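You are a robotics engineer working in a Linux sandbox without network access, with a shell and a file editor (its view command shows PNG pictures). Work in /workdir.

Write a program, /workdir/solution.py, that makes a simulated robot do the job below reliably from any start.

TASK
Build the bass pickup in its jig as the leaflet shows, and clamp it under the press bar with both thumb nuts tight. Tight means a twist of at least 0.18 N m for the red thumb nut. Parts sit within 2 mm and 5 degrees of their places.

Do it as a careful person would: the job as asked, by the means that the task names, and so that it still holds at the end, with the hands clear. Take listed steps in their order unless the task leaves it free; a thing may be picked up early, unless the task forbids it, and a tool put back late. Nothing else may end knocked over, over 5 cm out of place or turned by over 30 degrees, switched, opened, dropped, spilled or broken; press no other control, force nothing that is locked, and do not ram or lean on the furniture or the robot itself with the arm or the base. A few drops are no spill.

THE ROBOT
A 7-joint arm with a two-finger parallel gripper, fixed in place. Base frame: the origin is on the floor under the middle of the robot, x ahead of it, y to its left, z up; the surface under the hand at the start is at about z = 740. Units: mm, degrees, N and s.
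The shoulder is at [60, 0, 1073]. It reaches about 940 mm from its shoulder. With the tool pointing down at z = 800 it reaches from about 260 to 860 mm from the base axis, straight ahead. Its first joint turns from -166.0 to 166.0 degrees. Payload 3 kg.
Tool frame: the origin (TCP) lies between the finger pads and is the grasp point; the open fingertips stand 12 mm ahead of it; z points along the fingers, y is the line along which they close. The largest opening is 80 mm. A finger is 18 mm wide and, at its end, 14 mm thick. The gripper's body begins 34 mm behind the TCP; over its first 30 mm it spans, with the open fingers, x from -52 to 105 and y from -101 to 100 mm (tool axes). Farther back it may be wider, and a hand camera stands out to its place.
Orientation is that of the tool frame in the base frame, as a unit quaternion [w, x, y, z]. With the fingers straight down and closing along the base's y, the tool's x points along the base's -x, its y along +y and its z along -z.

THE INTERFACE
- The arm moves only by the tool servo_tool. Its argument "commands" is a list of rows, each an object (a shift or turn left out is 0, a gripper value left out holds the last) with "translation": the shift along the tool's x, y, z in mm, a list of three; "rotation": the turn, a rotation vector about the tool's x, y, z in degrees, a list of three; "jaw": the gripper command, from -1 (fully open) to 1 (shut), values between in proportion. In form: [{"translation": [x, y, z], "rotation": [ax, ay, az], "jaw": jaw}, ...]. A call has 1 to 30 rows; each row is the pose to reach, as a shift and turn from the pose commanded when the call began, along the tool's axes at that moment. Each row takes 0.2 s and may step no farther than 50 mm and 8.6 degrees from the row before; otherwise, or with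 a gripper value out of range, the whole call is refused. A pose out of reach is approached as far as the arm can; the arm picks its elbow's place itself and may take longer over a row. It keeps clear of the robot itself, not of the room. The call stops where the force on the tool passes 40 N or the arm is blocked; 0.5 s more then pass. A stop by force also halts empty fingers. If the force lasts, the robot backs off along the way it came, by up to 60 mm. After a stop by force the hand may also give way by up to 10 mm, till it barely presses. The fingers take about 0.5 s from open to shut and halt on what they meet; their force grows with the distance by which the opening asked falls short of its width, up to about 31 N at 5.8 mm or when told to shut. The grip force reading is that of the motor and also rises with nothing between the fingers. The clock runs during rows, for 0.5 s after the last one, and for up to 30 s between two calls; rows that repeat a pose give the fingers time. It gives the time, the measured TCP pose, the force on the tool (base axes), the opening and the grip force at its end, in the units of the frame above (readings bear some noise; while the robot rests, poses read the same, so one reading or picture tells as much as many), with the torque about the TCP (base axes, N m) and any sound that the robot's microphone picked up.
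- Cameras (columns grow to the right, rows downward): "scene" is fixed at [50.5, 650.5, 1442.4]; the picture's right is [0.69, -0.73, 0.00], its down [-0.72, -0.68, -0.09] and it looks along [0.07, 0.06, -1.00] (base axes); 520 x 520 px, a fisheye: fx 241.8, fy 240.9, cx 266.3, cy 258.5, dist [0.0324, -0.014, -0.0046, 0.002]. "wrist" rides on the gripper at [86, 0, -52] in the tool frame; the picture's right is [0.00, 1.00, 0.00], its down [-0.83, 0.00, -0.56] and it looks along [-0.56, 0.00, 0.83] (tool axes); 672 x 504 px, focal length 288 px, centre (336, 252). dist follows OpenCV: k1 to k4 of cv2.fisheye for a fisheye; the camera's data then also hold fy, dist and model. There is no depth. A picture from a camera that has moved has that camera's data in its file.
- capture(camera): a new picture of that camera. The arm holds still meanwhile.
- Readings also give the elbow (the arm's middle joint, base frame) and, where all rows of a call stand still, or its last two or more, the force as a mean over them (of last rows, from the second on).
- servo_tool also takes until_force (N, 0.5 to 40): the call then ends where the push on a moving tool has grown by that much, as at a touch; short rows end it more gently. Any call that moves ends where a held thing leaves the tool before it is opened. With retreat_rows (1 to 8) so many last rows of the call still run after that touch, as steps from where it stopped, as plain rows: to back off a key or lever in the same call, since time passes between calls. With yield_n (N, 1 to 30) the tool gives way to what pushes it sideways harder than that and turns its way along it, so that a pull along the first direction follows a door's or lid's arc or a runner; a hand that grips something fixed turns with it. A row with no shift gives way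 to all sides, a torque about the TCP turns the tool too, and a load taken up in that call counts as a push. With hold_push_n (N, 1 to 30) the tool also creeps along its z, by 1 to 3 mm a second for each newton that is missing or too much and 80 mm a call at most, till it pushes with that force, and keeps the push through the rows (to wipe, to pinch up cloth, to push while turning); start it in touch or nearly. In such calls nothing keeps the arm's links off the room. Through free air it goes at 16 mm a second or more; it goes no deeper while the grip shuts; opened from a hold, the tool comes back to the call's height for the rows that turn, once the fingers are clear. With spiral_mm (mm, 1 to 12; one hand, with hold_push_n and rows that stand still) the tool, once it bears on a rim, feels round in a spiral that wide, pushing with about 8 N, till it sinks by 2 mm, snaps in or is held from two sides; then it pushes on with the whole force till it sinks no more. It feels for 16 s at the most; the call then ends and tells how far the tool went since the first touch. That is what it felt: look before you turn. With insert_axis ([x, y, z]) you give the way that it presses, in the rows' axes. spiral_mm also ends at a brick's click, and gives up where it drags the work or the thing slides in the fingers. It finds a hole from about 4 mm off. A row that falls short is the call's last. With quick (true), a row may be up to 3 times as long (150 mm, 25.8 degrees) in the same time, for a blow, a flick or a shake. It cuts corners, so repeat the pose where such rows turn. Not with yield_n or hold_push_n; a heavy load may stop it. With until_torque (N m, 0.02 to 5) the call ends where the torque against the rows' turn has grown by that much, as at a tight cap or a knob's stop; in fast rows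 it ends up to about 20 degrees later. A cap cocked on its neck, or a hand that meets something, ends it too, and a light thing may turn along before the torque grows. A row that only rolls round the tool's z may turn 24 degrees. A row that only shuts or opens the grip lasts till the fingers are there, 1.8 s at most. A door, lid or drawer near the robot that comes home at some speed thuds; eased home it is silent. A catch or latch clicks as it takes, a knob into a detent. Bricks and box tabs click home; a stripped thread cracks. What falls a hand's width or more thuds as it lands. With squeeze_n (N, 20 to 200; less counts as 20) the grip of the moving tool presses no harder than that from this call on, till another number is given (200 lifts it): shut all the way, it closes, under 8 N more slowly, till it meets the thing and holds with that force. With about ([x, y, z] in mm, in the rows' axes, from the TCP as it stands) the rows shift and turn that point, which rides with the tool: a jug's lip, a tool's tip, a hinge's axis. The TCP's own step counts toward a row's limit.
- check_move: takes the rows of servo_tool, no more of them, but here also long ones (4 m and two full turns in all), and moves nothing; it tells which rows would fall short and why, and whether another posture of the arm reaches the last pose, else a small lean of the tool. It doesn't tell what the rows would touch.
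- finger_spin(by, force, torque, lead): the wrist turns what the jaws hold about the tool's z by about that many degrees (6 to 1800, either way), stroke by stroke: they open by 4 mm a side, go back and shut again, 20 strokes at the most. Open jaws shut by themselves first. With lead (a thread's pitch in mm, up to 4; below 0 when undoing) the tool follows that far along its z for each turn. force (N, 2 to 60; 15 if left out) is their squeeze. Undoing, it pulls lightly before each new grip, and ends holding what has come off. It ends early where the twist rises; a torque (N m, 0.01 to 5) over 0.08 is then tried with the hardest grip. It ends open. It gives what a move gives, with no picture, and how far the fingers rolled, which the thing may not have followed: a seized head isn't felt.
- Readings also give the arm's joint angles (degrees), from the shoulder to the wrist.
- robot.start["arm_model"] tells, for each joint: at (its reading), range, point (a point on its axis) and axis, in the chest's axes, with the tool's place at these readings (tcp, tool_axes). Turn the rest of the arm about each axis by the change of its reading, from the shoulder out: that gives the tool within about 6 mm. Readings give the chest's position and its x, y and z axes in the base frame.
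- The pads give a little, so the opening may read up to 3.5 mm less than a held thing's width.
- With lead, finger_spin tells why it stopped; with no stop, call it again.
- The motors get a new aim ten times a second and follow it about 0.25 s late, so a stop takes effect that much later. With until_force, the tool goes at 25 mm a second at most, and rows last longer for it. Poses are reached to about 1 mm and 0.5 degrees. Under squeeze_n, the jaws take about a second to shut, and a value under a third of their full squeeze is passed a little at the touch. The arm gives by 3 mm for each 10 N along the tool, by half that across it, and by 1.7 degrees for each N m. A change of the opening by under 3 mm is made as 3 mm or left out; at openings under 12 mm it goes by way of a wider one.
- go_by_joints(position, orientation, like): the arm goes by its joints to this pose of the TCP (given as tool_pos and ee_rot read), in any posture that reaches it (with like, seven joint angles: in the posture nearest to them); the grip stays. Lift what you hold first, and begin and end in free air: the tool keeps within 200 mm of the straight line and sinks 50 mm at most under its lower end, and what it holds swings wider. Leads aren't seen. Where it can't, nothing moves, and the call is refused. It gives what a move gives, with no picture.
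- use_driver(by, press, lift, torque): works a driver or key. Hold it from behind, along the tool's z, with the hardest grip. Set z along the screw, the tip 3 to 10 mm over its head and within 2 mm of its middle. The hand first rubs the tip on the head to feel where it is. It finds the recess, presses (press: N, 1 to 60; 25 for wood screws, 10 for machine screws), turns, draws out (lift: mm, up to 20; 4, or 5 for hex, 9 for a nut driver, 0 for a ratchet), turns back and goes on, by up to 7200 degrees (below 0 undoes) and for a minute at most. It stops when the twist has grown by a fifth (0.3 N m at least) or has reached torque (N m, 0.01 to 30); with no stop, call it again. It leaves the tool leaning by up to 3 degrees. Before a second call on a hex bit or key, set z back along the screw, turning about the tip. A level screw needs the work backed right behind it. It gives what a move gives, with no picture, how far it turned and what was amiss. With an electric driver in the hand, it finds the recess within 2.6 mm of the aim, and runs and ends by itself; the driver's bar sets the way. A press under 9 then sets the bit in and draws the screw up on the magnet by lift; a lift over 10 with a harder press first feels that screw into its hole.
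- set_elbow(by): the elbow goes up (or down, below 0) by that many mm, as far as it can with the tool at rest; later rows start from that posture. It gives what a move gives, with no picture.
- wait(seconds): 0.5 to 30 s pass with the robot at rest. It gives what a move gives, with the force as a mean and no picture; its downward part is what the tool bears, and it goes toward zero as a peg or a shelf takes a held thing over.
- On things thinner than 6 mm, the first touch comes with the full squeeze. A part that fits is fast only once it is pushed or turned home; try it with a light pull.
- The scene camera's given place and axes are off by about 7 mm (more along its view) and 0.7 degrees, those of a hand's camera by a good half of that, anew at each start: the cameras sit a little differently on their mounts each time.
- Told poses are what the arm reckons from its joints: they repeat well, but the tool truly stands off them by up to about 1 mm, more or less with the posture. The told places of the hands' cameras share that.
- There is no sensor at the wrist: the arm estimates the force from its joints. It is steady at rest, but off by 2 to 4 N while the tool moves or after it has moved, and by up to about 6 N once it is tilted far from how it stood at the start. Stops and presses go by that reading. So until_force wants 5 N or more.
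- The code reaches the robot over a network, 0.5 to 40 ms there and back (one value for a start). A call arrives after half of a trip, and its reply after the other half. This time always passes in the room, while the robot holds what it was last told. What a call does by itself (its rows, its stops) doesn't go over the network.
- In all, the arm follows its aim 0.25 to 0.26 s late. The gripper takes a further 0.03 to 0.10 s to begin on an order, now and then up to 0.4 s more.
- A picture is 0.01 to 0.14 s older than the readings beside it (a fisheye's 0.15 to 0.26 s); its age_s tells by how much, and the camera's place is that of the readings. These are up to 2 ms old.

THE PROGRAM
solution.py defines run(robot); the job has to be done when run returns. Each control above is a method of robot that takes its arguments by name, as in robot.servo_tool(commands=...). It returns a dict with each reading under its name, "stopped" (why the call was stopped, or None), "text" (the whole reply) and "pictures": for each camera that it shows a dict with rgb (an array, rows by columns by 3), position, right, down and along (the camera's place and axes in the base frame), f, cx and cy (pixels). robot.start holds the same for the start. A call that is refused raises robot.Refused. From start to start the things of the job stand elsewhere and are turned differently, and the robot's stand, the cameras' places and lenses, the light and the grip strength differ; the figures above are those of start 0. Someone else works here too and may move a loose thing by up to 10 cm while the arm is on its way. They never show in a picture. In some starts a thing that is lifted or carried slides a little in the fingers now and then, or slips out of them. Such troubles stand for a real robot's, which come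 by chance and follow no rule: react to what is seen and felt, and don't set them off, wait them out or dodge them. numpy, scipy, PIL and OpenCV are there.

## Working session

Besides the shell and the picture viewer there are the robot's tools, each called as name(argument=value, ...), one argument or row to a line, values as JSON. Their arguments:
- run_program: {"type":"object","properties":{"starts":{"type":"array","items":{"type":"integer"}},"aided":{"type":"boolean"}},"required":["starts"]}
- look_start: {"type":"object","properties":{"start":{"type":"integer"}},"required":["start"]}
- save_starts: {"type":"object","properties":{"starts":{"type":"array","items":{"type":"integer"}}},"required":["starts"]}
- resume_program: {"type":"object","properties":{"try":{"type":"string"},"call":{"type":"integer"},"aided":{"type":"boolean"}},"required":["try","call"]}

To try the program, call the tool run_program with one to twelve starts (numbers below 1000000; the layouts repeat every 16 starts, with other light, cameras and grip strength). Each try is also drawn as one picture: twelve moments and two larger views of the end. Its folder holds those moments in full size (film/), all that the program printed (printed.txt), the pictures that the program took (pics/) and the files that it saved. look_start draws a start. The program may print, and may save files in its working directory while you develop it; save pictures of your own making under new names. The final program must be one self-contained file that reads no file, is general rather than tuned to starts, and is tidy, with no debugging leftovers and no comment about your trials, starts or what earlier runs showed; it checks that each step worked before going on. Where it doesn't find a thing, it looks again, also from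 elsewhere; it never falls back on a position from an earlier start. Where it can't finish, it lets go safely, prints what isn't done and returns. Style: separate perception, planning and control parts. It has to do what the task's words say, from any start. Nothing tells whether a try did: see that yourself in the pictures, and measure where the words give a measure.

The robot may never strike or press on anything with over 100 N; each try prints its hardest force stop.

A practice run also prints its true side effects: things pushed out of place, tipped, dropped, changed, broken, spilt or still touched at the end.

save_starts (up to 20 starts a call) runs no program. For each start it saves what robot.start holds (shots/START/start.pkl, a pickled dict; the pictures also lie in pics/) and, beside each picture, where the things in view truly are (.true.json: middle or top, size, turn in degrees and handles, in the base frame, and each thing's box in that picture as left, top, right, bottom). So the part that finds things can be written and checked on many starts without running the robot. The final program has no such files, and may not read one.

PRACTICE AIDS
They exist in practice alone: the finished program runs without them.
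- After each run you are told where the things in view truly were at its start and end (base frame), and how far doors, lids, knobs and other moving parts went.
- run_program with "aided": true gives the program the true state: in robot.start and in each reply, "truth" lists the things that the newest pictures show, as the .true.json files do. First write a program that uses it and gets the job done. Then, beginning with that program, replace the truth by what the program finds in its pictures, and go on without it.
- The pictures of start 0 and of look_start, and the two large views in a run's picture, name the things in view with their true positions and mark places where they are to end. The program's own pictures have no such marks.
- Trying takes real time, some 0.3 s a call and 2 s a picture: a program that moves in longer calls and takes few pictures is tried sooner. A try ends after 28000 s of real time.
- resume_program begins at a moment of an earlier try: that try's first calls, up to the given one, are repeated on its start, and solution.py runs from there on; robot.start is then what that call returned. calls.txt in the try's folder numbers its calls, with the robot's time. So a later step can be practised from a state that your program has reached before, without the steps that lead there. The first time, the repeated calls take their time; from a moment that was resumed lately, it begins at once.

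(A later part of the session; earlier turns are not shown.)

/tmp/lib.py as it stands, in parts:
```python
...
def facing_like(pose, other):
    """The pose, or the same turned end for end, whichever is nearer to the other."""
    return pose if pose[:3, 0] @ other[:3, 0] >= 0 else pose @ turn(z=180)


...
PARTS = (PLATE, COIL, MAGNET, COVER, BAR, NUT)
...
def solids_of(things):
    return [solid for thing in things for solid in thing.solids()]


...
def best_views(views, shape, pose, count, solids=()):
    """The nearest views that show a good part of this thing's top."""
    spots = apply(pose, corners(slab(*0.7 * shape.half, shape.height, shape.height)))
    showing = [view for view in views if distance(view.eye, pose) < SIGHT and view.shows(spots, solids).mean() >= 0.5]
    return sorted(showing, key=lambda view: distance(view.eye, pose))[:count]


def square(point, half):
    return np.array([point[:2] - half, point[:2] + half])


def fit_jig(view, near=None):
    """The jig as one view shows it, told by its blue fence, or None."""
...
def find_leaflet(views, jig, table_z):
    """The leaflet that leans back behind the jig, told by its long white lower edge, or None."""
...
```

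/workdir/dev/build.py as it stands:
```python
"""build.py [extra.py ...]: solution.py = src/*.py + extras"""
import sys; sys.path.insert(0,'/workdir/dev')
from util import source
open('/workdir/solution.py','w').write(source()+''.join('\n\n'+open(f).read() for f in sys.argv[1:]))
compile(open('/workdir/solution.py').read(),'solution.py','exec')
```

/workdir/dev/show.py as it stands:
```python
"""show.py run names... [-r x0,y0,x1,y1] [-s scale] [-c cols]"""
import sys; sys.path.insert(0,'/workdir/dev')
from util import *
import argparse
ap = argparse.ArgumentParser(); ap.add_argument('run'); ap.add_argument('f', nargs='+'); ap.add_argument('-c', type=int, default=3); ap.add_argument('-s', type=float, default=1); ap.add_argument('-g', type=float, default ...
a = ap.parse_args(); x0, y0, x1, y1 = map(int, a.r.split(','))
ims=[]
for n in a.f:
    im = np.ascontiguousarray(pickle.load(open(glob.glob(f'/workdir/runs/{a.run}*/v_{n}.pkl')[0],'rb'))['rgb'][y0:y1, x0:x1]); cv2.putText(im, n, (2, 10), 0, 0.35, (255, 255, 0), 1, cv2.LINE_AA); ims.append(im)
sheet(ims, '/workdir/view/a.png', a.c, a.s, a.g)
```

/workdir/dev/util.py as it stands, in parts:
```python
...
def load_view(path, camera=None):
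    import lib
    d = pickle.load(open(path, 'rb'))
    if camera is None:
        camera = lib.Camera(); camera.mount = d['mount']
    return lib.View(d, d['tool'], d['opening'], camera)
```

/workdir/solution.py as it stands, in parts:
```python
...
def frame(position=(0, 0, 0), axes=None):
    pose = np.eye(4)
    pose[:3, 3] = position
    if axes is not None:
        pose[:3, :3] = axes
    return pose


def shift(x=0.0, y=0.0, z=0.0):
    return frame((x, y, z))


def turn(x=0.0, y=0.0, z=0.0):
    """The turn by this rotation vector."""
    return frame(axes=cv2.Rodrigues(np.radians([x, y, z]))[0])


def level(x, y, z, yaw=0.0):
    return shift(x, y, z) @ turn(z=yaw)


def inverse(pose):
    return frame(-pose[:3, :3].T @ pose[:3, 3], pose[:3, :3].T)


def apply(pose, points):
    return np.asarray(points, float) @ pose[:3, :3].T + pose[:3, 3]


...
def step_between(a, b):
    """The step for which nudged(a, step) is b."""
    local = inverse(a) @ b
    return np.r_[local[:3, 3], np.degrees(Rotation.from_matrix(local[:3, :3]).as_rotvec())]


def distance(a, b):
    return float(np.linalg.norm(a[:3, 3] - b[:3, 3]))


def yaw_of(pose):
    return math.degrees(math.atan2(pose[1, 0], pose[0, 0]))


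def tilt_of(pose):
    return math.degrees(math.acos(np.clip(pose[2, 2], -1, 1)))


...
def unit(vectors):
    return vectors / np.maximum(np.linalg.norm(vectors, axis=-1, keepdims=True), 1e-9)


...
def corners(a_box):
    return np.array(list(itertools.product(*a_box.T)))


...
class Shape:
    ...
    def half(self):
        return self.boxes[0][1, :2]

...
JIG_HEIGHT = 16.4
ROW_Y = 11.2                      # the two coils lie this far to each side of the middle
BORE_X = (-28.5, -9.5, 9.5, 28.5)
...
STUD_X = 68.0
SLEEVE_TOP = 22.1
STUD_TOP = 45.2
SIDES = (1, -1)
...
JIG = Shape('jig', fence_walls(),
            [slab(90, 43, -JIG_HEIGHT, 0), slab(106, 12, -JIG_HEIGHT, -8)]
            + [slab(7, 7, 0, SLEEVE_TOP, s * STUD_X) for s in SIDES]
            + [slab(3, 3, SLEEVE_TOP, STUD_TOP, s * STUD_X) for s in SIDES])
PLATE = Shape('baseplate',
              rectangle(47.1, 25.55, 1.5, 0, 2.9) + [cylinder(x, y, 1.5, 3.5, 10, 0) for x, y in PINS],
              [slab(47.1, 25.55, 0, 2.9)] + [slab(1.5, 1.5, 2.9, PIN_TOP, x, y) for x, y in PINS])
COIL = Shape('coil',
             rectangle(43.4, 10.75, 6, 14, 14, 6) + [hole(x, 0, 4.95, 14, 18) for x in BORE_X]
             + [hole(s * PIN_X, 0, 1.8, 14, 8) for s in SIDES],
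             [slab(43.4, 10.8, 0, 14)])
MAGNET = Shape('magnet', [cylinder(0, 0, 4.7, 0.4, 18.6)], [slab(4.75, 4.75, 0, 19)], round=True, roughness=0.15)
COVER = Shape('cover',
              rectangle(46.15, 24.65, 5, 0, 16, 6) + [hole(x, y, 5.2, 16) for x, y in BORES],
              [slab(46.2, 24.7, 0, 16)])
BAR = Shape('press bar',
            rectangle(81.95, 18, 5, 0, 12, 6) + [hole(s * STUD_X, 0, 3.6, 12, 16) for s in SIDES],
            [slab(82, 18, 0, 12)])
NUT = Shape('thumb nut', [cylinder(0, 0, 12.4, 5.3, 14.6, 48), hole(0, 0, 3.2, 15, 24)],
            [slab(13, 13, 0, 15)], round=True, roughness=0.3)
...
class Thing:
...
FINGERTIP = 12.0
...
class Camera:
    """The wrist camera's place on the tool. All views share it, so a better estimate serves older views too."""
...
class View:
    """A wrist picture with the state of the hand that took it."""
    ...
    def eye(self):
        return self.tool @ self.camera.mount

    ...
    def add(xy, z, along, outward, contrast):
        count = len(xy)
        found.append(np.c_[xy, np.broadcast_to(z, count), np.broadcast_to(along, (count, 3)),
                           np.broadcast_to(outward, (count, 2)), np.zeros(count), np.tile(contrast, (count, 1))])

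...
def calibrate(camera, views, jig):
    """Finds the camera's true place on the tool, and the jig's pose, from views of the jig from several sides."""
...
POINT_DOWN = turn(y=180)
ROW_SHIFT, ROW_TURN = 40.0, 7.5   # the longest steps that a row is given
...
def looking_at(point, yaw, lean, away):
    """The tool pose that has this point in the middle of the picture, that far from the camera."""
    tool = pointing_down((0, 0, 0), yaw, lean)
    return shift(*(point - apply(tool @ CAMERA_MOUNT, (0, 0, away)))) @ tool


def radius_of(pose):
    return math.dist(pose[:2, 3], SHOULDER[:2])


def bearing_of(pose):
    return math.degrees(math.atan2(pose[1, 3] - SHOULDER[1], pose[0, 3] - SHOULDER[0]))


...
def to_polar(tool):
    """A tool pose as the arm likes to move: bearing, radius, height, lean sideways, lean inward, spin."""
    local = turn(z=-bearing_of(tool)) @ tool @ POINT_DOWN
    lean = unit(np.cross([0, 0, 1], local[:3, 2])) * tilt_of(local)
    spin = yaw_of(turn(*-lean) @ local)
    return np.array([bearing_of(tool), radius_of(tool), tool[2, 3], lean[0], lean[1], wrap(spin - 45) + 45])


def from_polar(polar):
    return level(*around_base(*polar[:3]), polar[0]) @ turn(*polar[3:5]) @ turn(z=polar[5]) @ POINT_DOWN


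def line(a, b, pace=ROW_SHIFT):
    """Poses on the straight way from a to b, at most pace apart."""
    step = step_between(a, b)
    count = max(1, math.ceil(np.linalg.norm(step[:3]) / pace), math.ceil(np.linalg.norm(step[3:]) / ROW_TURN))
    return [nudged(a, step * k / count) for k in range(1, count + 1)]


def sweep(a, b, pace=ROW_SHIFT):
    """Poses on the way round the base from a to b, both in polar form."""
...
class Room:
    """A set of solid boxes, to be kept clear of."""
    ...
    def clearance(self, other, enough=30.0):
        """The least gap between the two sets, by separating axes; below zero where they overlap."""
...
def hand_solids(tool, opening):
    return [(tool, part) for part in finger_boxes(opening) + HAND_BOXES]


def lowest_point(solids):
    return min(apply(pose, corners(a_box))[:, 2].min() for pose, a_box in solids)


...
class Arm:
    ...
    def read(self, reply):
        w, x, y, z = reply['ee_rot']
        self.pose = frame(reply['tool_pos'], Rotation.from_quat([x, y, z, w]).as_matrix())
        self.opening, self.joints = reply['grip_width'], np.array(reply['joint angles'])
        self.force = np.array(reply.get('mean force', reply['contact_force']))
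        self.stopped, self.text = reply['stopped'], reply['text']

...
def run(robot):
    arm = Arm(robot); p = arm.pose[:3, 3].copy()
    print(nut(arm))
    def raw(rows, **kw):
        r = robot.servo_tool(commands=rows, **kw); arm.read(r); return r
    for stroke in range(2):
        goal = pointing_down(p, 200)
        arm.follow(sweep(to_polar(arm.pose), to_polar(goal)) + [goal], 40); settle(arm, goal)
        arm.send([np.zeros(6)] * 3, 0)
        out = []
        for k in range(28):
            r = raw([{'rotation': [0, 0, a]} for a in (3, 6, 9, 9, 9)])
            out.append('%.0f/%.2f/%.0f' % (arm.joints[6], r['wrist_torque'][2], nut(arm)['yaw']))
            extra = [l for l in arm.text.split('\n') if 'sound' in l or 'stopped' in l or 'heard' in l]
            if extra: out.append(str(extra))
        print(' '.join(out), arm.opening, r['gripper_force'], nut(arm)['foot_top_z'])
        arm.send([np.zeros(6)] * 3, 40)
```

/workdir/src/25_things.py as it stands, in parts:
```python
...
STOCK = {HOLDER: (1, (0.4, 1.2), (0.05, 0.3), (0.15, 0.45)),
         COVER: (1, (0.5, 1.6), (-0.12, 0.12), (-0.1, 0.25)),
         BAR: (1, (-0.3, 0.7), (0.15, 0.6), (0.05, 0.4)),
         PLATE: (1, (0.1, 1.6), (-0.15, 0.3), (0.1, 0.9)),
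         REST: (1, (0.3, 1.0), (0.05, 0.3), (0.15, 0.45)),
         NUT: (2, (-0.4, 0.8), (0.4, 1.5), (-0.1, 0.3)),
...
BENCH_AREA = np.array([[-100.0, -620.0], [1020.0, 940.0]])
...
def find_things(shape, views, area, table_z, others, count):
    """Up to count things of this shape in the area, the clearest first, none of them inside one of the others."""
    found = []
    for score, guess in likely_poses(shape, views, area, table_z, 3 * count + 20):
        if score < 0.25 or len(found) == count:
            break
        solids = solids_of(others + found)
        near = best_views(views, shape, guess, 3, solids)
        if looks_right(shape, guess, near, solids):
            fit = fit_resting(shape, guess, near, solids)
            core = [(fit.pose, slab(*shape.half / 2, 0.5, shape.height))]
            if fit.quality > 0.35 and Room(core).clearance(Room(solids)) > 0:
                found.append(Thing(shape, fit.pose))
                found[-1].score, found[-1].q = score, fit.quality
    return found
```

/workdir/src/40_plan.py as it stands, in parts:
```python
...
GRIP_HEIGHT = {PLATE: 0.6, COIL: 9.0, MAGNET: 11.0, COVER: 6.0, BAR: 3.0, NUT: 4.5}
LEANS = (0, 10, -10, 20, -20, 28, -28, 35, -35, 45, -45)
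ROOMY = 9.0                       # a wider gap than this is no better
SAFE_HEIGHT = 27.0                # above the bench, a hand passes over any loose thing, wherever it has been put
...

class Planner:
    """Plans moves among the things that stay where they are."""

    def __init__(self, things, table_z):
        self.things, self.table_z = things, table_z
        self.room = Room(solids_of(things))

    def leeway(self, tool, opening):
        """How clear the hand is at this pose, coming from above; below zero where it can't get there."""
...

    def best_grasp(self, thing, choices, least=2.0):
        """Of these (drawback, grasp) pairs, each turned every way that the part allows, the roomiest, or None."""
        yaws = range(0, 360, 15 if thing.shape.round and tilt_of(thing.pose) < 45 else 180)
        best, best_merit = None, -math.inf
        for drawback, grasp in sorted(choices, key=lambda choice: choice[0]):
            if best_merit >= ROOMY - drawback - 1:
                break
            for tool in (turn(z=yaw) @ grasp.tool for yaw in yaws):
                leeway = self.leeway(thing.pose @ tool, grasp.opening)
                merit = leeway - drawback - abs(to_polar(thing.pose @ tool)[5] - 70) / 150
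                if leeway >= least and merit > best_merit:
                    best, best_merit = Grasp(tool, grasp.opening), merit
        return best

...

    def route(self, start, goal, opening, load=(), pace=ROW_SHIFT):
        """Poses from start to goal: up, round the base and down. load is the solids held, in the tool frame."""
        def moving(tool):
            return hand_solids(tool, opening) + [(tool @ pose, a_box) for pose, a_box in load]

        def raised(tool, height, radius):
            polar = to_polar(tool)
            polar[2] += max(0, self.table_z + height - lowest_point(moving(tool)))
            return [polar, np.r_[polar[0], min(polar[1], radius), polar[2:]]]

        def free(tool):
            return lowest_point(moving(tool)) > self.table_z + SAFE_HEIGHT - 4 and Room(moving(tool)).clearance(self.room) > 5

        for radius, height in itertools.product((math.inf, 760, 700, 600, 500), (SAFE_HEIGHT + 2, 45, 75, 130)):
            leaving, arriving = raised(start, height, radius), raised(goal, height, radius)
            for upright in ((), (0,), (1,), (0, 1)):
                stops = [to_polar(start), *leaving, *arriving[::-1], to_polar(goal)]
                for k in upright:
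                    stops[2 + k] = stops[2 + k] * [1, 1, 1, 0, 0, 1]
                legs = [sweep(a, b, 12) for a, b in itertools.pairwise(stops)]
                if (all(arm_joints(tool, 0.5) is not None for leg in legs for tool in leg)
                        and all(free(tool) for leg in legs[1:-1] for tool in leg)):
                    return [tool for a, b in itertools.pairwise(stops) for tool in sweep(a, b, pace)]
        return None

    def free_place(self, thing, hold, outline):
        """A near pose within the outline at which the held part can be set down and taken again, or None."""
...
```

```bash
cd /workdir; python3 - <<'E'
s=open('src/25_things.py').read()
s=s.replace("                found[-1].score, found[-1].q = score, fit.quality\n","")
s+='''

class Bench:
    """What is known of the things on the bench."""

    def __init__(self, jig, leaflet):
        self.jig = Thing(JIG, facing_like(jig, turn(z=bearing_of(jig) + 45)))
        self.table_z = jig[2, 3] - JIG_HEIGHT
        self.fixed, self.built, self.loose = [self.jig, leaflet], [], []

    def things(self, without=None):
        return [thing for thing in self.fixed + self.built + self.loose if thing is not without]

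    def lying_about(self, shape):
        return [thing for thing in self.loose if thing.shape is shape]

    def outline(self):
        """A polygon that is sure to lie on the bench, since things stand at all its corners."""
        feet = [apply(thing.pose, corners(thing.shape.boxes[0]))[:, :2] for thing in [self.jig] + self.loose]
        return cv2.convexHull(np.vstack(feet).astype(np.float32))

    def refit(self, thing, views, spread=2.0):
        """Sharpens a thing's pose from these views. Tells whether it is there; None where they don't show its place."""
        shape, solids = thing.shape, solids_of(self.things(thing))
        near = best_views(views, shape, thing.pose, 3, solids)
        if not near:
            return None
        sway = (0.3, 0, 0) if tilt_of(thing.pose) < 3 else (1, 1.5, 1)
        fit = fit_pose(shape, thing.pose, near, (spread, spread, *sway, 0 if shape.round else spread), solids)
        if fit.quality > 0.4:
            thing.pose = fit.pose
        return fit.quality > 0.4

    def update(self, views, area):
        """Forgets the loose things that are no longer where they were, and searches the area for all that is missing."""
        inside = [thing for thing in self.loose if np.all((thing.pose[:2, 3] > area[0]) & (thing.pose[:2, 3] < area[1]))]
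        gone = [thing for thing in inside if best_views(views, thing.shape, thing.pose, 1)]
        self.loose = [thing for thing in self.loose if thing not in gone]
        for shape, (count, *_) in STOCK.items():
            count -= sum(thing.shape is shape for thing in self.things())
            if count:
                self.loose += find_things(shape, views, area, self.table_z, self.things(), count)
'''
open('src/25_things.py','w').write(s)
s=open('src/40_plan.py').read()
s=s.replace("least=2.0","least=LEAST_GAP").replace("ROOMY = 9.0 ","LEAST_GAP = 1.5\nROOMY = 9.0 ")
open('src/40_plan.py','w').write(s)
E
cat > src/50_arm.py <<'E'


# ======================================================================================================================
# Control
# ======================================================================================================================

class Setback(Exception):
    """A step didn't work; it can be tried again after a look round."""


class Stuck(Exception):
    """The job can't go on."""


STILL = np.zeros(6)
TOUCH_FORCE = 6.0


class Arm:
    """Moves the hand and keeps its latest readings."""

    def __init__(self, robot):
        self.robot, self.camera = robot, Camera()
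        self.read(robot.start)

    def read(self, reply):
        w, x, y, z = reply['ee_rot']
        self.pose = frame(reply['tool_pos'], Rotation.from_quat([x, y, z, w]).as_matrix())
        self.opening, self.joints = reply['grip_width'], np.array(reply['joint angles'])
        self.force, self.torque = np.array(reply['contact_force']), np.array(reply['wrist_torque'])
        self.stopped, self.text = reply['stopped'], reply['text']

    def look(self):
        return View(self.robot.capture(camera='wrist')['pictures']['wrist'], self.pose, self.opening, self.camera)

    def send(self, steps, opening=None, **options):
        """One call, with rows given as steps from where the tool stands."""
        rows = [{'translation': step[:3].tolist(), 'rotation': step[3:].tolist()} for step in np.array(steps, float)]
        if opening is not None:
            for row in rows:
                row['jaw'] = float(np.clip(1 - opening / 40, -1, 1))
        self.read(self.robot.servo_tool(commands=rows, **options))

    def follow(self, poses, opening=None, **options):
        """Goes through the poses, a row for each. Tells whether the arm got to the last one."""
        for first in range(0, len(poses), 27):
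            part = poses[first:first + 27]
            part = line(self.pose, part[0], 48)[:-1][:3] + part
            self.send([step_between(self.pose, pose) for pose in part], opening, **options)
            if self.stopped or distance(self.pose, part[-1]) > 12:
                return False
        return True

    def move(self, poses, opening=None):
        """Goes through poses in free air."""
        if poses and not self.follow(poses + poses[-1:], opening):
            raise Setback(f'a move fell short ({self.stopped or "out of reach"})')

    def move_to(self, goal, opening=None, pace=20.0):
        self.move(line(self.pose, goal, pace), opening)

    def settle(self, goal, tolerance=0.5):
        for _ in range(2):
            if distance(self.pose, goal) > tolerance:
                self.move_to(goal)

    def lower(self, depth, pace=1.0, force=TOUCH_FORCE):
        """Goes straight down by depth, or until the hand meets something. Gives how far it is short."""
        goal = shift(z=-depth) @ self.pose
        self.follow(line(self.pose, goal, pace), until_force=force)
        return self.pose[2, 3] - goal[2, 3]

    def rise(self, height, opening=None, pace=10.0):
        self.move_to(shift(z=height) @ self.pose, opening, pace)

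    def set_opening(self, opening):
        self.send([STILL] * 3, opening)

    def downward(self):
        return (-self.pose[2, :3]).tolist()

    def feel_for_hole(self):
        self.send([STILL] * 2, hold_push_n=8, spiral_mm=3, insert_axis=self.downward())

    def slide(self, poses):
        """Goes through the poses while it presses down."""
        return self.follow(poses, hold_push_n=8, insert_axis=self.downward())

    def spin(self, torque):
        """Runs a nut down its thread for some turns. Tells whether its twist rose."""
        self.read(self.robot.finger_spin(by=1440, force=15, torque=torque, lead=1.0))
        return self.stopped is not None

    def raise_elbow(self):
        """Puts the elbow back up, as planning takes it to be."""
        if abs(self.joints[2]) > 15:
            self.read(self.robot.set_elbow(by=300))
E
cat > src/60_job.py <<'E'


# ======================================================================================================================
# The job
# ======================================================================================================================

@dataclass
class Step:
    shape: Shape
    base: int                     # the step whose part this one is set on, or None for the jig
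    seat: np.ndarray              # in the frame of that part
    entry: float                  # how high over its seat the part comes clear of all that is below it


STEPS = ([Step(PLATE, None, shift(), 2.3)]
         + [Step(COIL, 0, shift(0, side * ROW_Y, PLATE.height), entry) for side, entry in ((1, 9.1), (-1, COIL.height))]
         + [Step(MAGNET, coil, shift(x), COIL.height) for coil in (1, 2) for x in BORE_X]
         + [Step(COVER, 0, shift(z=PLATE.height), MAGNET.height),
            Step(BAR, None, shift(z=SLEEVE_TOP), STUD_TOP - SLEEVE_TOP)]
         + [Step(NUT, None, shift(side * STUD_X, 0, SLEEVE_TOP + BAR.height), 11.1) for side in SIDES])

# Tool poses in polar form from which the bench is seen; bearings count from the jig's.
SURVEY = ([(bearing, 400, 1020, 0, 0, 0) for bearing in (52, 17, -17, -52)]
          + [(bearing, 640, 980, 0, 0, 0) for bearing in (-62, -37, -12, 12, 37, 62)]
          + [(bearing, 740, 1000, 0, 0, 175) for bearing in (60, 36, 12, -12, -36, -60)])
# Yaw from the jig's bearing, lean and distance of the close views of the jig.
CLOSE_VIEWS = [(180, 5, 160), (180, -20, 170), (90, -25, 190), (90, 20, 170), (0, -10, 170), (0, 15, 160), (-70, -25, 190)]
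CARRY_PACE = 25.0


class Job:
    def __init__(self, robot):
        self.arm = Arm(robot)
        self.bench = self.outline = None
        self.held = None          # the part in the fingers, with its pose in the tool frame
        self.drift = np.eye(4)    # how far the arm's reckoning is off while the hand is over the jig

    # ---- Moving about ----

    def planner(self, without=None):
        return Planner(self.bench.things(without), self.bench.table_z)

    def go(self, goal, opening=None):
        """Takes the hand, and what it holds, to the goal by a clear way."""
        load, pace = (self.held.solids(), CARRY_PACE) if self.held else ((), ROW_SHIFT)
        poses = self.planner().route(self.arm.pose, goal, max(opening or 0, self.arm.opening), load, pace)
        if poses is None:
            raise Setback('there is no clear way for the hand')
        self.arm.move(poses, opening)

    def look_from_above(self, polar):
        """A view from high over the bench, where nothing is in the way."""
        self.arm.move(sweep(to_polar(self.arm.pose), np.array(polar, float)), 80)
        self.arm.raise_elbow()
        return self.arm.look()

    def look_from(self, poses):
        """Views from those of the poses that the hand can get to."""
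        views, planner = [], self.planner()
        for pose in poses:
            if planner.leeway(pose, 80) >= ROOMY and planner.route(self.arm.pose, pose, 80) is not None:
                self.go(pose, 80)
                views.append(self.arm.look())
        return views

    # ---- Finding things ----

    def find_jig(self):
        for radius, bearing in itertools.product((620, 450), (20, 45, 70, 95, -5, -30, -55, -80)):
            fit = fit_jig(self.look_from_above((bearing, radius, 980, 0, 0, 0)))
            if fit:
                return fit.pose
        raise Stuck('the jig is not to be found')

    def survey(self, bearing):
        return [self.look_from_above(np.add(polar, (bearing, 0, 0, 0, 0, 0))) for polar in SURVEY]

    def take_stock(self):
        """Finds the jig, calibrates the camera on it, and finds the leaflet and all loose things."""
        jig, views = self.find_jig(), []
        for aside in (0, 10, -8):
            views += self.survey(bearing_of(jig) + aside)
            far = best_views(views, JIG, jig, 8)
            rough = calibrate(self.arm.camera, far, jig)
            leaflet = rough is not None and find_leaflet(views, rough, rough[2, 3] - JIG_HEIGHT)
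            if leaflet:
                break
        else:
            raise Stuck('the jig and its leaflet are not clearly seen')
        self.bench = Bench(rough, leaflet)
        close = self.look_from([looking_at(rough[:3, 3], bearing_of(rough) + yaw, lean, away) for yaw, lean, away in CLOSE_VIEWS])
        jig = calibrate(self.arm.camera, far + close, rough)
        self.bench = Bench(rough if jig is None else jig, leaflet)
        self.bench.update(views, BENCH_AREA)
        self.outline = self.bench.outline()

    def look_around(self, place):
        """Brings what is known of the things round this place up to date."""
        poses = []
        for spin in (-70, 0, 90, 175):
            spots = [from_polar([bearing_of(place), min(radius_of(place), 760) - inward, self.bench.table_z + 190, 0, 0, spin])
                     for inward in (0, 50, 100)]
            poses += [pose for pose in spots if self.planner().leeway(pose, 80) >= ROOMY][:1]
        self.bench.update(self.look_from(poses), square(place[:3, 3], 150))

    def search_bench(self, shape):
        for aside in (-10, 8):
            self.go(from_polar([bearing_of(self.arm.pose), 500, 1000, 0, 0, 0]), 80)
            self.bench.update(self.survey(bearing_of(self.bench.jig.pose) + aside), BENCH_AREA)
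            if self.bench.lying_about(shape):
                return
        raise Stuck(f'no {shape.name} is to be found')

    def sight(self, thing):
        """Checks in a new picture that the thing is where it was, and sharpens its pose and those of its neighbours."""
        views = [self.arm.look()]
        if not self.bench.refit(thing, views):
            raise Setback(f'the {thing.shape.name} is no longer where it was')
        for other in self.bench.loose:
            if other is not thing and distance(other.pose, thing.pose) < 60 + other.shape.half[0] + thing.shape.half[0]:
                self.bench.refit(other, views, 1.0)

    # ---- Taking and moving parts ----

    def over(self, tool, opening, thing):
        """The tool pose raised until the fingers are just clear of the thing and of any other loose one."""
        top = max(apply(pose, corners(a_box))[:, 2].max() for pose, a_box in thing.solids())
        return shift(z=max(top + 6, self.bench.table_z + SAFE_HEIGHT) - lowest_point(hand_solids(tool, opening))) @ tool

    def take(self, thing, grasp):
        """Grips and lifts a loose thing. Tells whether it did, as a close look may show that the grasp won't do."""
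        arm, shape = self.arm, thing.shape
        self.go(self.over(thing.pose @ grasp.tool, grasp.opening, thing), grasp.opening)
        self.sight(thing)
        tool = thing.pose @ grasp.tool
        if self.planner(thing).leeway(tool, grasp.opening) < LEAST_GAP - 0.7:
            return False
        arm.settle(self.over(tool, grasp.opening, thing), 0.7)
        feel_bench = lowest_point(hand_solids(tool, grasp.opening)) < self.bench.table_z + 1
        if arm.lower(arm.pose[2, 3] - tool[2, 3], 2.0) > 2.5:
            raise Setback(f'the fingers met something beside the {shape.name}')
        self.sight(thing)
        tool = thing.pose @ grasp.tool
        if feel_bench:
            arm.settle(shift(z=0.7) @ tool, 1.0)
            arm.lower(4.0, 0.5)
            arm.rise(0.7)
        else:
            arm.settle(tool, 0.8)
        arm.set_opening(0)
        if not -4.5 < arm.opening - 2 * shape.half[1] < 1.5:
            raise Setback(f'the fingers missed the {shape.name}')
        self.bench.loose.remove(thing)
        self.held = Thing(shape, as_gripped(shape, inverse(arm.pose) @ thing.pose))
        arm.rise(SAFE_HEIGHT + 2)
        self.measure_hold(arm.look(), 3.0 if tilt_of(inverse(POINT_DOWN) @ grasp.tool) > 3 else 1.0)
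        return True

    def measure_hold(self, view, sway=1.0):
        shape = self.held.shape
        spread = (0.8 * sway, 0.5, 0.3 * sway, 0.7, 1.2 * sway, 0 if shape.round else 0.8)
        fit = fit_pose(shape, view.tool @ self.held.pose, [view], spread)
        if fit.quality > 0.35:
            self.held.pose = inverse(view.tool) @ fit.pose

    def let_go(self):
        self.arm.set_opening(self.arm.opening + 8)
        thing, self.held = Thing(self.held.shape, self.arm.pose @ self.held.pose), None
        return thing

    def set_down(self):
        """Sets the held part down at a free place."""
        arm, hold = self.arm, self.held.pose
        place = self.planner().free_place(Thing(self.held.shape, arm.pose @ hold), hold, self.outline)
        if place is None:
            raise Stuck(f'there is no free place for the {self.held.shape.name}')
        self.go(shift(z=8) @ place @ inverse(hold))
        arm.lower(11.0)
        thing = self.let_go()
        thing.pose = level(*thing.pose[:2, 3], self.bench.table_z, yaw_of(thing.pose))
        self.bench.loose.append(thing)
        arm.rise(SAFE_HEIGHT)

    def drag(self, thing, poses):
        """Slides a flat thing over the bench under the shut fingertips."""
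        arm, planned = self.arm, thing.pose
        self.go(self.over(poses[0], 0, thing), 50)
        self.sight(thing)
        if distance(thing.pose, planned) > 4:
            return
        arm.set_opening(0)
        arm.lower(arm.pose[2, 3] - poses[0][2, 3] - 4, 2.0)
        if not -5 < arm.lower(8.0) - 4 < 4:
            raise Setback(f'the fingertips did not land on the {thing.shape.name}')
        way = [shift(z=arm.pose[2, 3] - poses[0][2, 3]) @ pose for pose in poses]
        arm.slide([pose for a, b in itertools.pairwise(way) for pose in line(a, b, 5)])
        thing.pose = level(*(thing.pose + arm.pose - poses[0])[:2, 3], self.bench.table_z, yaw_of(thing.pose))
        arm.rise(SAFE_HEIGHT)
        self.look_around(thing.pose)

    def bring_out(self, things):
        """Takes one of these things, or else drags one to where it can be taken. Tells whether there was a way."""
        for choose in (Planner.fitting_grasp, Planner.moving_grasp):
            for thing in things:
                grasp = choose(self.planner(thing), thing)
                if grasp:
                    self.take(thing, grasp)
                    return True
        for thing in things:
            poses = thing.shape is not MAGNET and self.planner(thing).drag(thing)
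            if poses:
                self.drag(thing, poses)
                return True
        return False

    def fetch(self, shape):
        """Gets a part of this shape into the fingers, held as fitting it needs."""
        for _ in range(8):
            if not self.bench.lying_about(shape):
                self.search_bench(shape)
            self.arm.raise_elbow()
            things = sorted(self.bench.lying_about(shape), key=lambda thing: distance(thing.pose, self.bench.jig.pose))
            neighbours = sorted((other for other in self.bench.loose if other.shape in PARTS and other not in things),
                                key=lambda other: distance(other.pose, things[0].pose))
            if not self.bring_out(things) and not self.bring_out(neighbours[:1]):
                raise Stuck(f'the {shape.name} is out of reach')
            if self.held and self.held.shape is shape and fit_for_fitting(self.held):
                return
            if self.held:
                self.set_down()
        raise Setback(f'no good hold of the {shape.name}')

    # ---- Fitting parts ----

    def seat_of(self, step):
        return (self.bench.jig if step.base is None else self.bench.built[step.base]).pose @ step.seat

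    def look_at_jig(self):
        """A picture over the jig. Where it shows the fence, it also tells how far the arm's reckoning is off here."""
        view, jig = self.arm.look(), self.bench.jig
        held = [Thing(self.held.shape, view.tool @ self.held.pose)] if self.held else []
        solids = jig.solids()[2:] + solids_of(self.bench.built + held)
        fit = fit_pose(JIG, self.drift @ jig.pose, [view], (0.7, 0.7, 0.5, 0, 0, 0.2), solids, search=False)
        if fit.quality > 0.7 and fit.share > 0.15:
            self.drift = fit.pose @ inverse(jig.pose)
        return view

    def line_up(self, pose):
        """Brings the held part to this pose over the jig, by sight."""
        self.measure_hold(self.look_at_jig())
        self.arm.settle(self.drift @ pose @ inverse(self.held.pose), 0.45)

    def height_over(self, seat):
        return (inverse(self.drift @ seat) @ self.arm.pose @ self.held.pose)[2, 3]

    def insert(self, step):
        """Lowers the held part into its seat, as far as the fingers can go."""
        arm, seat = self.arm, self.seat_of(step)
        hover = seat @ shift(z=step.entry + 2.5)
        self.go(shift(z=6) @ self.drift @ hover @ inverse(self.held.pose))
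        arm.move_to(self.drift @ hover @ inverse(self.held.pose))
        for attempt in range(3):
            self.line_up(hover)
            end = NUT_ON_THREAD if step.shape is NUT else self.planner().lowest_hold(self.held, seat)
            arm.lower(self.height_over(seat) - end + (2.0 if end < 1 or step.shape is NUT else 0))
            if self.height_over(seat) > end + 1.2:
                arm.lower(self.height_over(seat) - end + 0.5)
            if self.height_over(seat) > end + 1.2 and attempt:
                arm.feel_for_hole()
            if self.height_over(seat) < end + 1.2:
                return
            arm.move_to(self.drift @ hover @ inverse(self.held.pose), pace=5.0)
        raise Setback(f'the {step.shape.name} did not go in')

    def seen_in_place(self, step):
        """The pose of the step's part if a picture shows it in its seat, else None."""
        seat, shape = self.seat_of(step), step.shape
        self.go(shift(z=max(shape.height, 14) + FINGERTIP + 22) @ seat @ POINT_DOWN, 80)
        self.bench.built.append(Thing(shape, seat))
        view = self.look_at_jig()
        self.bench.built.pop()
        spread = (0.4, 0.4, 2, 0, 0, 0) if shape.round else (0.5, 0.5, 1.5, 1, 1, 0.5)
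        fit = fit_pose(shape, self.drift @ seat, [view], spread, solids_of(self.bench.things()))
        off = step_between(self.drift @ seat, fit.pose)
        if fit.quality < 0.4 or np.linalg.norm(off[:3]) > 1.8 or np.linalg.norm(off[3:]) > 3:
            return None
        fit = fit_pose(shape, self.drift @ seat, [view], (0.3, 0.3, 0, 0, 0, 0 if shape.round else 0.3),
                       solids_of(self.bench.things()), search=False)
        return inverse(self.drift) @ fit.pose

    def screw_on(self):
        """Runs the held nut down until it bears on the bar."""
        for _ in range(6):
            if self.arm.spin(0.3):
                break
        self.held = None

    def recover(self):
        """Frees the hand after a setback, and looks where things are now."""
        arm, place = self.arm, self.arm.pose
        if self.held and arm.opening < 2 * self.held.shape.half[1] - 4.5:
            self.held = None
        if not self.held:
            arm.set_opening(min(80, arm.opening + 8) if arm.opening > 5 else 14)
        arm.follow(line(arm.pose, shift(z=SAFE_HEIGHT) @ arm.pose, 10))
        if self.held:
            self.set_down()
        self.look_around(place)

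    def build(self, step):
        """Fits one part, and tries again after any setback."""
        for attempt in range(10):
            try:
                if attempt:
                    self.recover()
                pose = self.seen_in_place(step) if attempt else None
                if pose is None:
                    self.fetch(step.shape)
                    self.insert(step)
                    self.screw_on() if step.shape is NUT else self.let_go()
                    pose = self.seen_in_place(step)
                if pose is None:
                    raise Setback(f'the {step.shape.name} is not seen in its place')
                self.bench.built.append(Thing(step.shape, pose))
                return
            except Setback as setback:
                print(f'Trying again: {setback}.')
        raise Stuck(f'the {step.shape.name} could not be fitted')

    def withdraw(self):
        self.arm.follow(line(self.arm.pose, shift(z=100) @ self.arm.pose, 15))


def run(robot):
    job = Job(robot)
    try:
        job.take_stock()
        for step in STEPS:
            job.build(step)
        print('The pickup is built and clamped.')
    except Stuck as stuck:
        print(f'Not done: {stuck}.')
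    job.withdraw()
E
python3 - <<'E'
s=open('/workdir/src/40_plan.py').read()
s=s.replace('''class Planner:''','''def as_gripped(shape, hold):
    """How a part comes to lie in the tool frame once the pads have squared and centred it."""
    up, across = hold[:3, 2], np.array([0.0, 1.0, 0.0])
    up = unit(up * [1, 0, 1])
    near = apply(hold, np.clip(apply(inverse(hold), (0, 0, 6)), 0, shape.height) * [0, 0, 1])
    foot = near - up * np.linalg.norm(near - hold[:3, 3])
    return frame(foot * [1, 0, 1], np.c_[np.cross(across, up), across, up])


def fit_for_fitting(held):
    """Whether a part is held upright, near its middle and high enough to be set into its seat."""
    tool = inverse(held.pose)
    tips = apply(tool, (0, 0, FINGERTIP))
    return (tilt_of(tool @ POINT_DOWN) < 4 and abs(tips[0]) < 5.5
            and GRIP_HEIGHT[held.shape] - (1.2 if held.shape is PLATE else 2.5) < tips[2] < held.shape.height)


class Planner:''')
s=s.replace('''    def route(''','''    def lowest_hold(self, held, seat):
        """How high over its seat the held part is when the fingers can go no lower."""
        opening = 2 * held.shape.half[1] + 6
        return next(height for height in np.arange(0, 30, 0.25)
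                    if Room(hand_solids(shift(z=height) @ seat @ inverse(held.pose), opening)).clearance(self.room) > 0.5
                    or held.shape is PLATE)

    def route(''')
open('/workdir/src/40_plan.py','w').write(s)
s=open('/workdir/src/60_job.py').read()
s=s.replace("CARRY_PACE = 25.0\n","CARRY_PACE = 25.0\nNUT_ON_THREAD = 6.0               # how high over the bar a nut is when its thread meets the stud's\n")
open('/workdir/src/60_job.py','w').write(s)
E
cat > dev/dbg.py <<'E'
import pickle, time, traceback
np.set_printoptions(precision=1, suppress=True, linewidth=220)
_log = open('log.txt', 'w'); _n = [0]; _depth = [0]; _calls = [0]
def log(*a): print(' ' * _depth[0], *a, file=_log, flush=True)
def _short(x):
    if isinstance(x, Thing): return f'{x.shape.name}@{x.pose[:3, 3]}/y{yaw_of(x.pose):.0f}/t{tilt_of(x.pose):.0f}'
    if isinstance(x, Shape): return x.name
    if isinstance(x, Step): return x.shape.name
    if isinstance(x, Grasp): return f'G{x.tool[:3, 3]} y{yaw_of(x.tool @ POINT_DOWN):.0f} t{tilt_of(x.tool @ POINT_DOWN):.0f} o{x.opening:.0f}'
    if isinstance(x, np.ndarray) and x.shape == (4, 4): return str(x[:3, 3])
    if isinstance(x, (float, np.floating)): return f'{x:.1f}'
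    if isinstance(x, (list, tuple)): return f'[{len(x)}]'
    if isinstance(x, View): return 'view'
    return str(x)[:30]
def _wrap(cls, name):
    f = getattr(cls, name)
    def g(self, *a, **k):
        log(f'{name}({", ".join(map(_short, a))}) #{_calls[0]}'); _depth[0] += 1
        try:
            r = f(self, *a, **k)
            if r is not None and not isinstance(r, list): log('->', _short(r))
            return r
        except Exception as e:
            if not hasattr(e, 'told'): e.told = 1; log('!!', repr(e))
            raise
        finally: _depth[0] -= 1
    setattr(cls, name, g)
for _m in 'take_stock look_around search_bench take set_down drag insert seen_in_place screw_on recover build let_go tighten press_home twist_on'.split():
    if hasattr(Job, _m): _wrap(Job, _m)
for _m in 'lower feel_for_hole slide spin'.split(): _wrap(Arm, _m)
_look = Arm.look
def look(self):
    v = _look(self); _calls[0] += 1; v.n = _n[0]; _n[0] += 1
    pickle.dump(dict(png=cv2.imencode('.png', v.image.astype(np.uint8))[1], f=v.focal, cx=v.centre[0] + .5, cy=v.centre[1] + .5, tool=v.tool, opening=v.opening, mount=v.camera.mount), open(f'v_{v.n:03d}.pkl', 'wb'))
    return v
Arm.look = look
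_read = Arm.read
def read(self, reply):
    _read(self, reply); _calls[0] += 1 if hasattr(self, 'began') else 0; self.began = 1
    extra = [l for l in self.text.split('\n') if ': [' not in l and not l.startswith(('time_s', 'grip_width', 'gripper_force', 'chest'))]
    if extra or self.stopped: log('   *', f"t{reply['time_s']:.0f}", self.pose[:3, 3], 'F', self.force, 'o', self.opening, str(extra)[:260])
Arm.read = read
_fit = fit_pose
def fit_pose(shape, guess, views, spread, solids=(), search=True):
    r = _fit(shape, guess, views, spread, solids, search)
    who = traceback.extract_stack(limit=2)[0].name
    if who in ('measure_hold', 'seen_in_place', 'look_at_jig') or (who == 'refit' and spread[0] > 1.5):
        log(f'fit {who} v{getattr(views[0], "n", -1)} {shape.name} q{r.quality:.2f} s{r.share:.2f}', step_between(guess, r.pose))
    return r
_update = Bench.update
def update(self, views, area):
    before = list(self.loose); _update(self, views, area)
    same = lambda t, ts: any(u.shape is t.shape and distance(u.pose, t.pose) < 4 for u in ts)
    log('update', [v.n for v in views][::max(1, len(views) - 1)], 'new:', [_short(t) for t in self.loose if not same(t, before)], 'gone:', [_short(t) for t in before if not same(t, self.loose)])
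Bench.update = update
_elbow = Arm.raise_elbow
def raise_elbow(self):
    j, p = self.joints, self.pose; _elbow(self)
    if j is not self.joints: log('elbow', j, self.joints, step_between(p, self.pose)[:3])
Arm.raise_elbow = raise_elbow
_run = run
def run(robot):
    t = time.time()
    try: _run(robot)
    except Exception: log(traceback.format_exc()); raise
    finally: print('real time %.0f s, %d calls, %d pictures' % (time.time() - t, _calls[0], _n[0]))
E
python3 - <<'E'
s=open('/workdir/dev/util.py').read()
s=s.replace("    d = pickle.load(open(path, 'rb'))\n","    d = pickle.load(open(path, 'rb'))\n    if 'png' in d: d['rgb'] = cv2.imdecode(d['png'], 1)\n")
open('/workdir/dev/util.py','w').write(s)
s=open('/workdir/dev/show.py').read()
s=s.replace("""    im = np.ascontiguousarray(pickle.load(open(glob.glob(f'/workdir/runs/{a.run}*/v_{n}.pkl')[0],'rb'))['rgb'][y0:y1, x0:x1]);""","""    d = pickle.load(open(glob.glob(f'/workdir/runs/{a.run}*/v_{n.zfill(3) if n.isdigit() else n}.pkl')[0],'rb')); im = np.ascontiguousarray((cv2.imdecode(d['png'], 1) if 'png' in d else d['rgb'])[y0:y1, x0:x1]);""")
open('/workdir/dev/show.py','w').write(s)
E
python3 dev/build.py dev/dbg.py; python3 -m pyflakes solution.py 2>/dev/null | head; df -h /workdir | tail -1
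```

```text
/dev/vda        252G  2.3G   79G   3% /
```

run_program(
  starts=[0],
)

```text
start 0: the program ran to its end; ended at 675 s after 431 calls; force stops 1, the hardest at 52 N; side effects: none; picture: runs/012_start0/film.png
truly, at the start (base frame, mm): brass baseplate middle [623.0, 626.0, 746.0], turned 129.0 degrees; wound coil middle [548.0, 232.0, 747.0], turned 30.0 degrees; wound coil middle [669.0, 477.0, 747.0], turned -31.0 degrees; rod magnet middle [777.0, 56.0, 749.0], turned 62.0 degrees; rod magnet middle [468.0, 49.0, 749.0], turned 139.0 degrees; rod magnet middle [545.0, 158.0, 749.0], turned -25.0 degrees; rod magnet middle [479.0, 166.0, 749.0], turned 120.0 degrees; rod magnet middle [464.0, 19.0, 749.0], turned 17.0 degrees; rod magnet middle [607.0, -25.0, 749.0], turned -66.0 degrees; pickup cover shell middle [534.0, 375.0, 748.0], turned -92.0 degrees; press bar middle [700.0, 100.0, 746.0], turned -93.0 degrees; red thumb nut middle [654.0, -45.0, 747.0], turned -86.0 degrees; red thumb nut middle [462.0, -58.0, 747.0], turned -138.0 degrees; magnet holder middle [610.0, 75.0, 748.0], turned -90.0 degrees
truly, at the end (base frame, mm): brass baseplate middle [645.0, 300.0, 762.0], turned 90.0 degrees; wound coil middle [634.0, 299.0, 766.0], turned 90.0 degrees; wound coil middle [656.0, 300.0, 766.0], turned -90.0 degrees; rod magnet middle [557.0, 281.0, 745.0], turned -178.0 degrees; pickup cover shell middle [534.0, 375.0, 748.0], turned -92.0 degrees; press bar middle [700.0, 100.0, 746.0], turned -93.0 degrees; red thumb nut middle [654.0, -45.0, 747.0], turned -86.0 degrees; red thumb nut middle [462.0, -58.0, 747.0], turned -138.0 degrees
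Trying again: a move fell short (stopped in row 7: the force on the tool passed its limit at 52 N (the readings are from after the stop); the commanded pose is now the measured one).
Trying again: the magnet is no longer where it was.
Trying again: the magnet did not go in.
Not done: no magnet is to be found.
real time 604 s, 431 calls, 138 pictures
```

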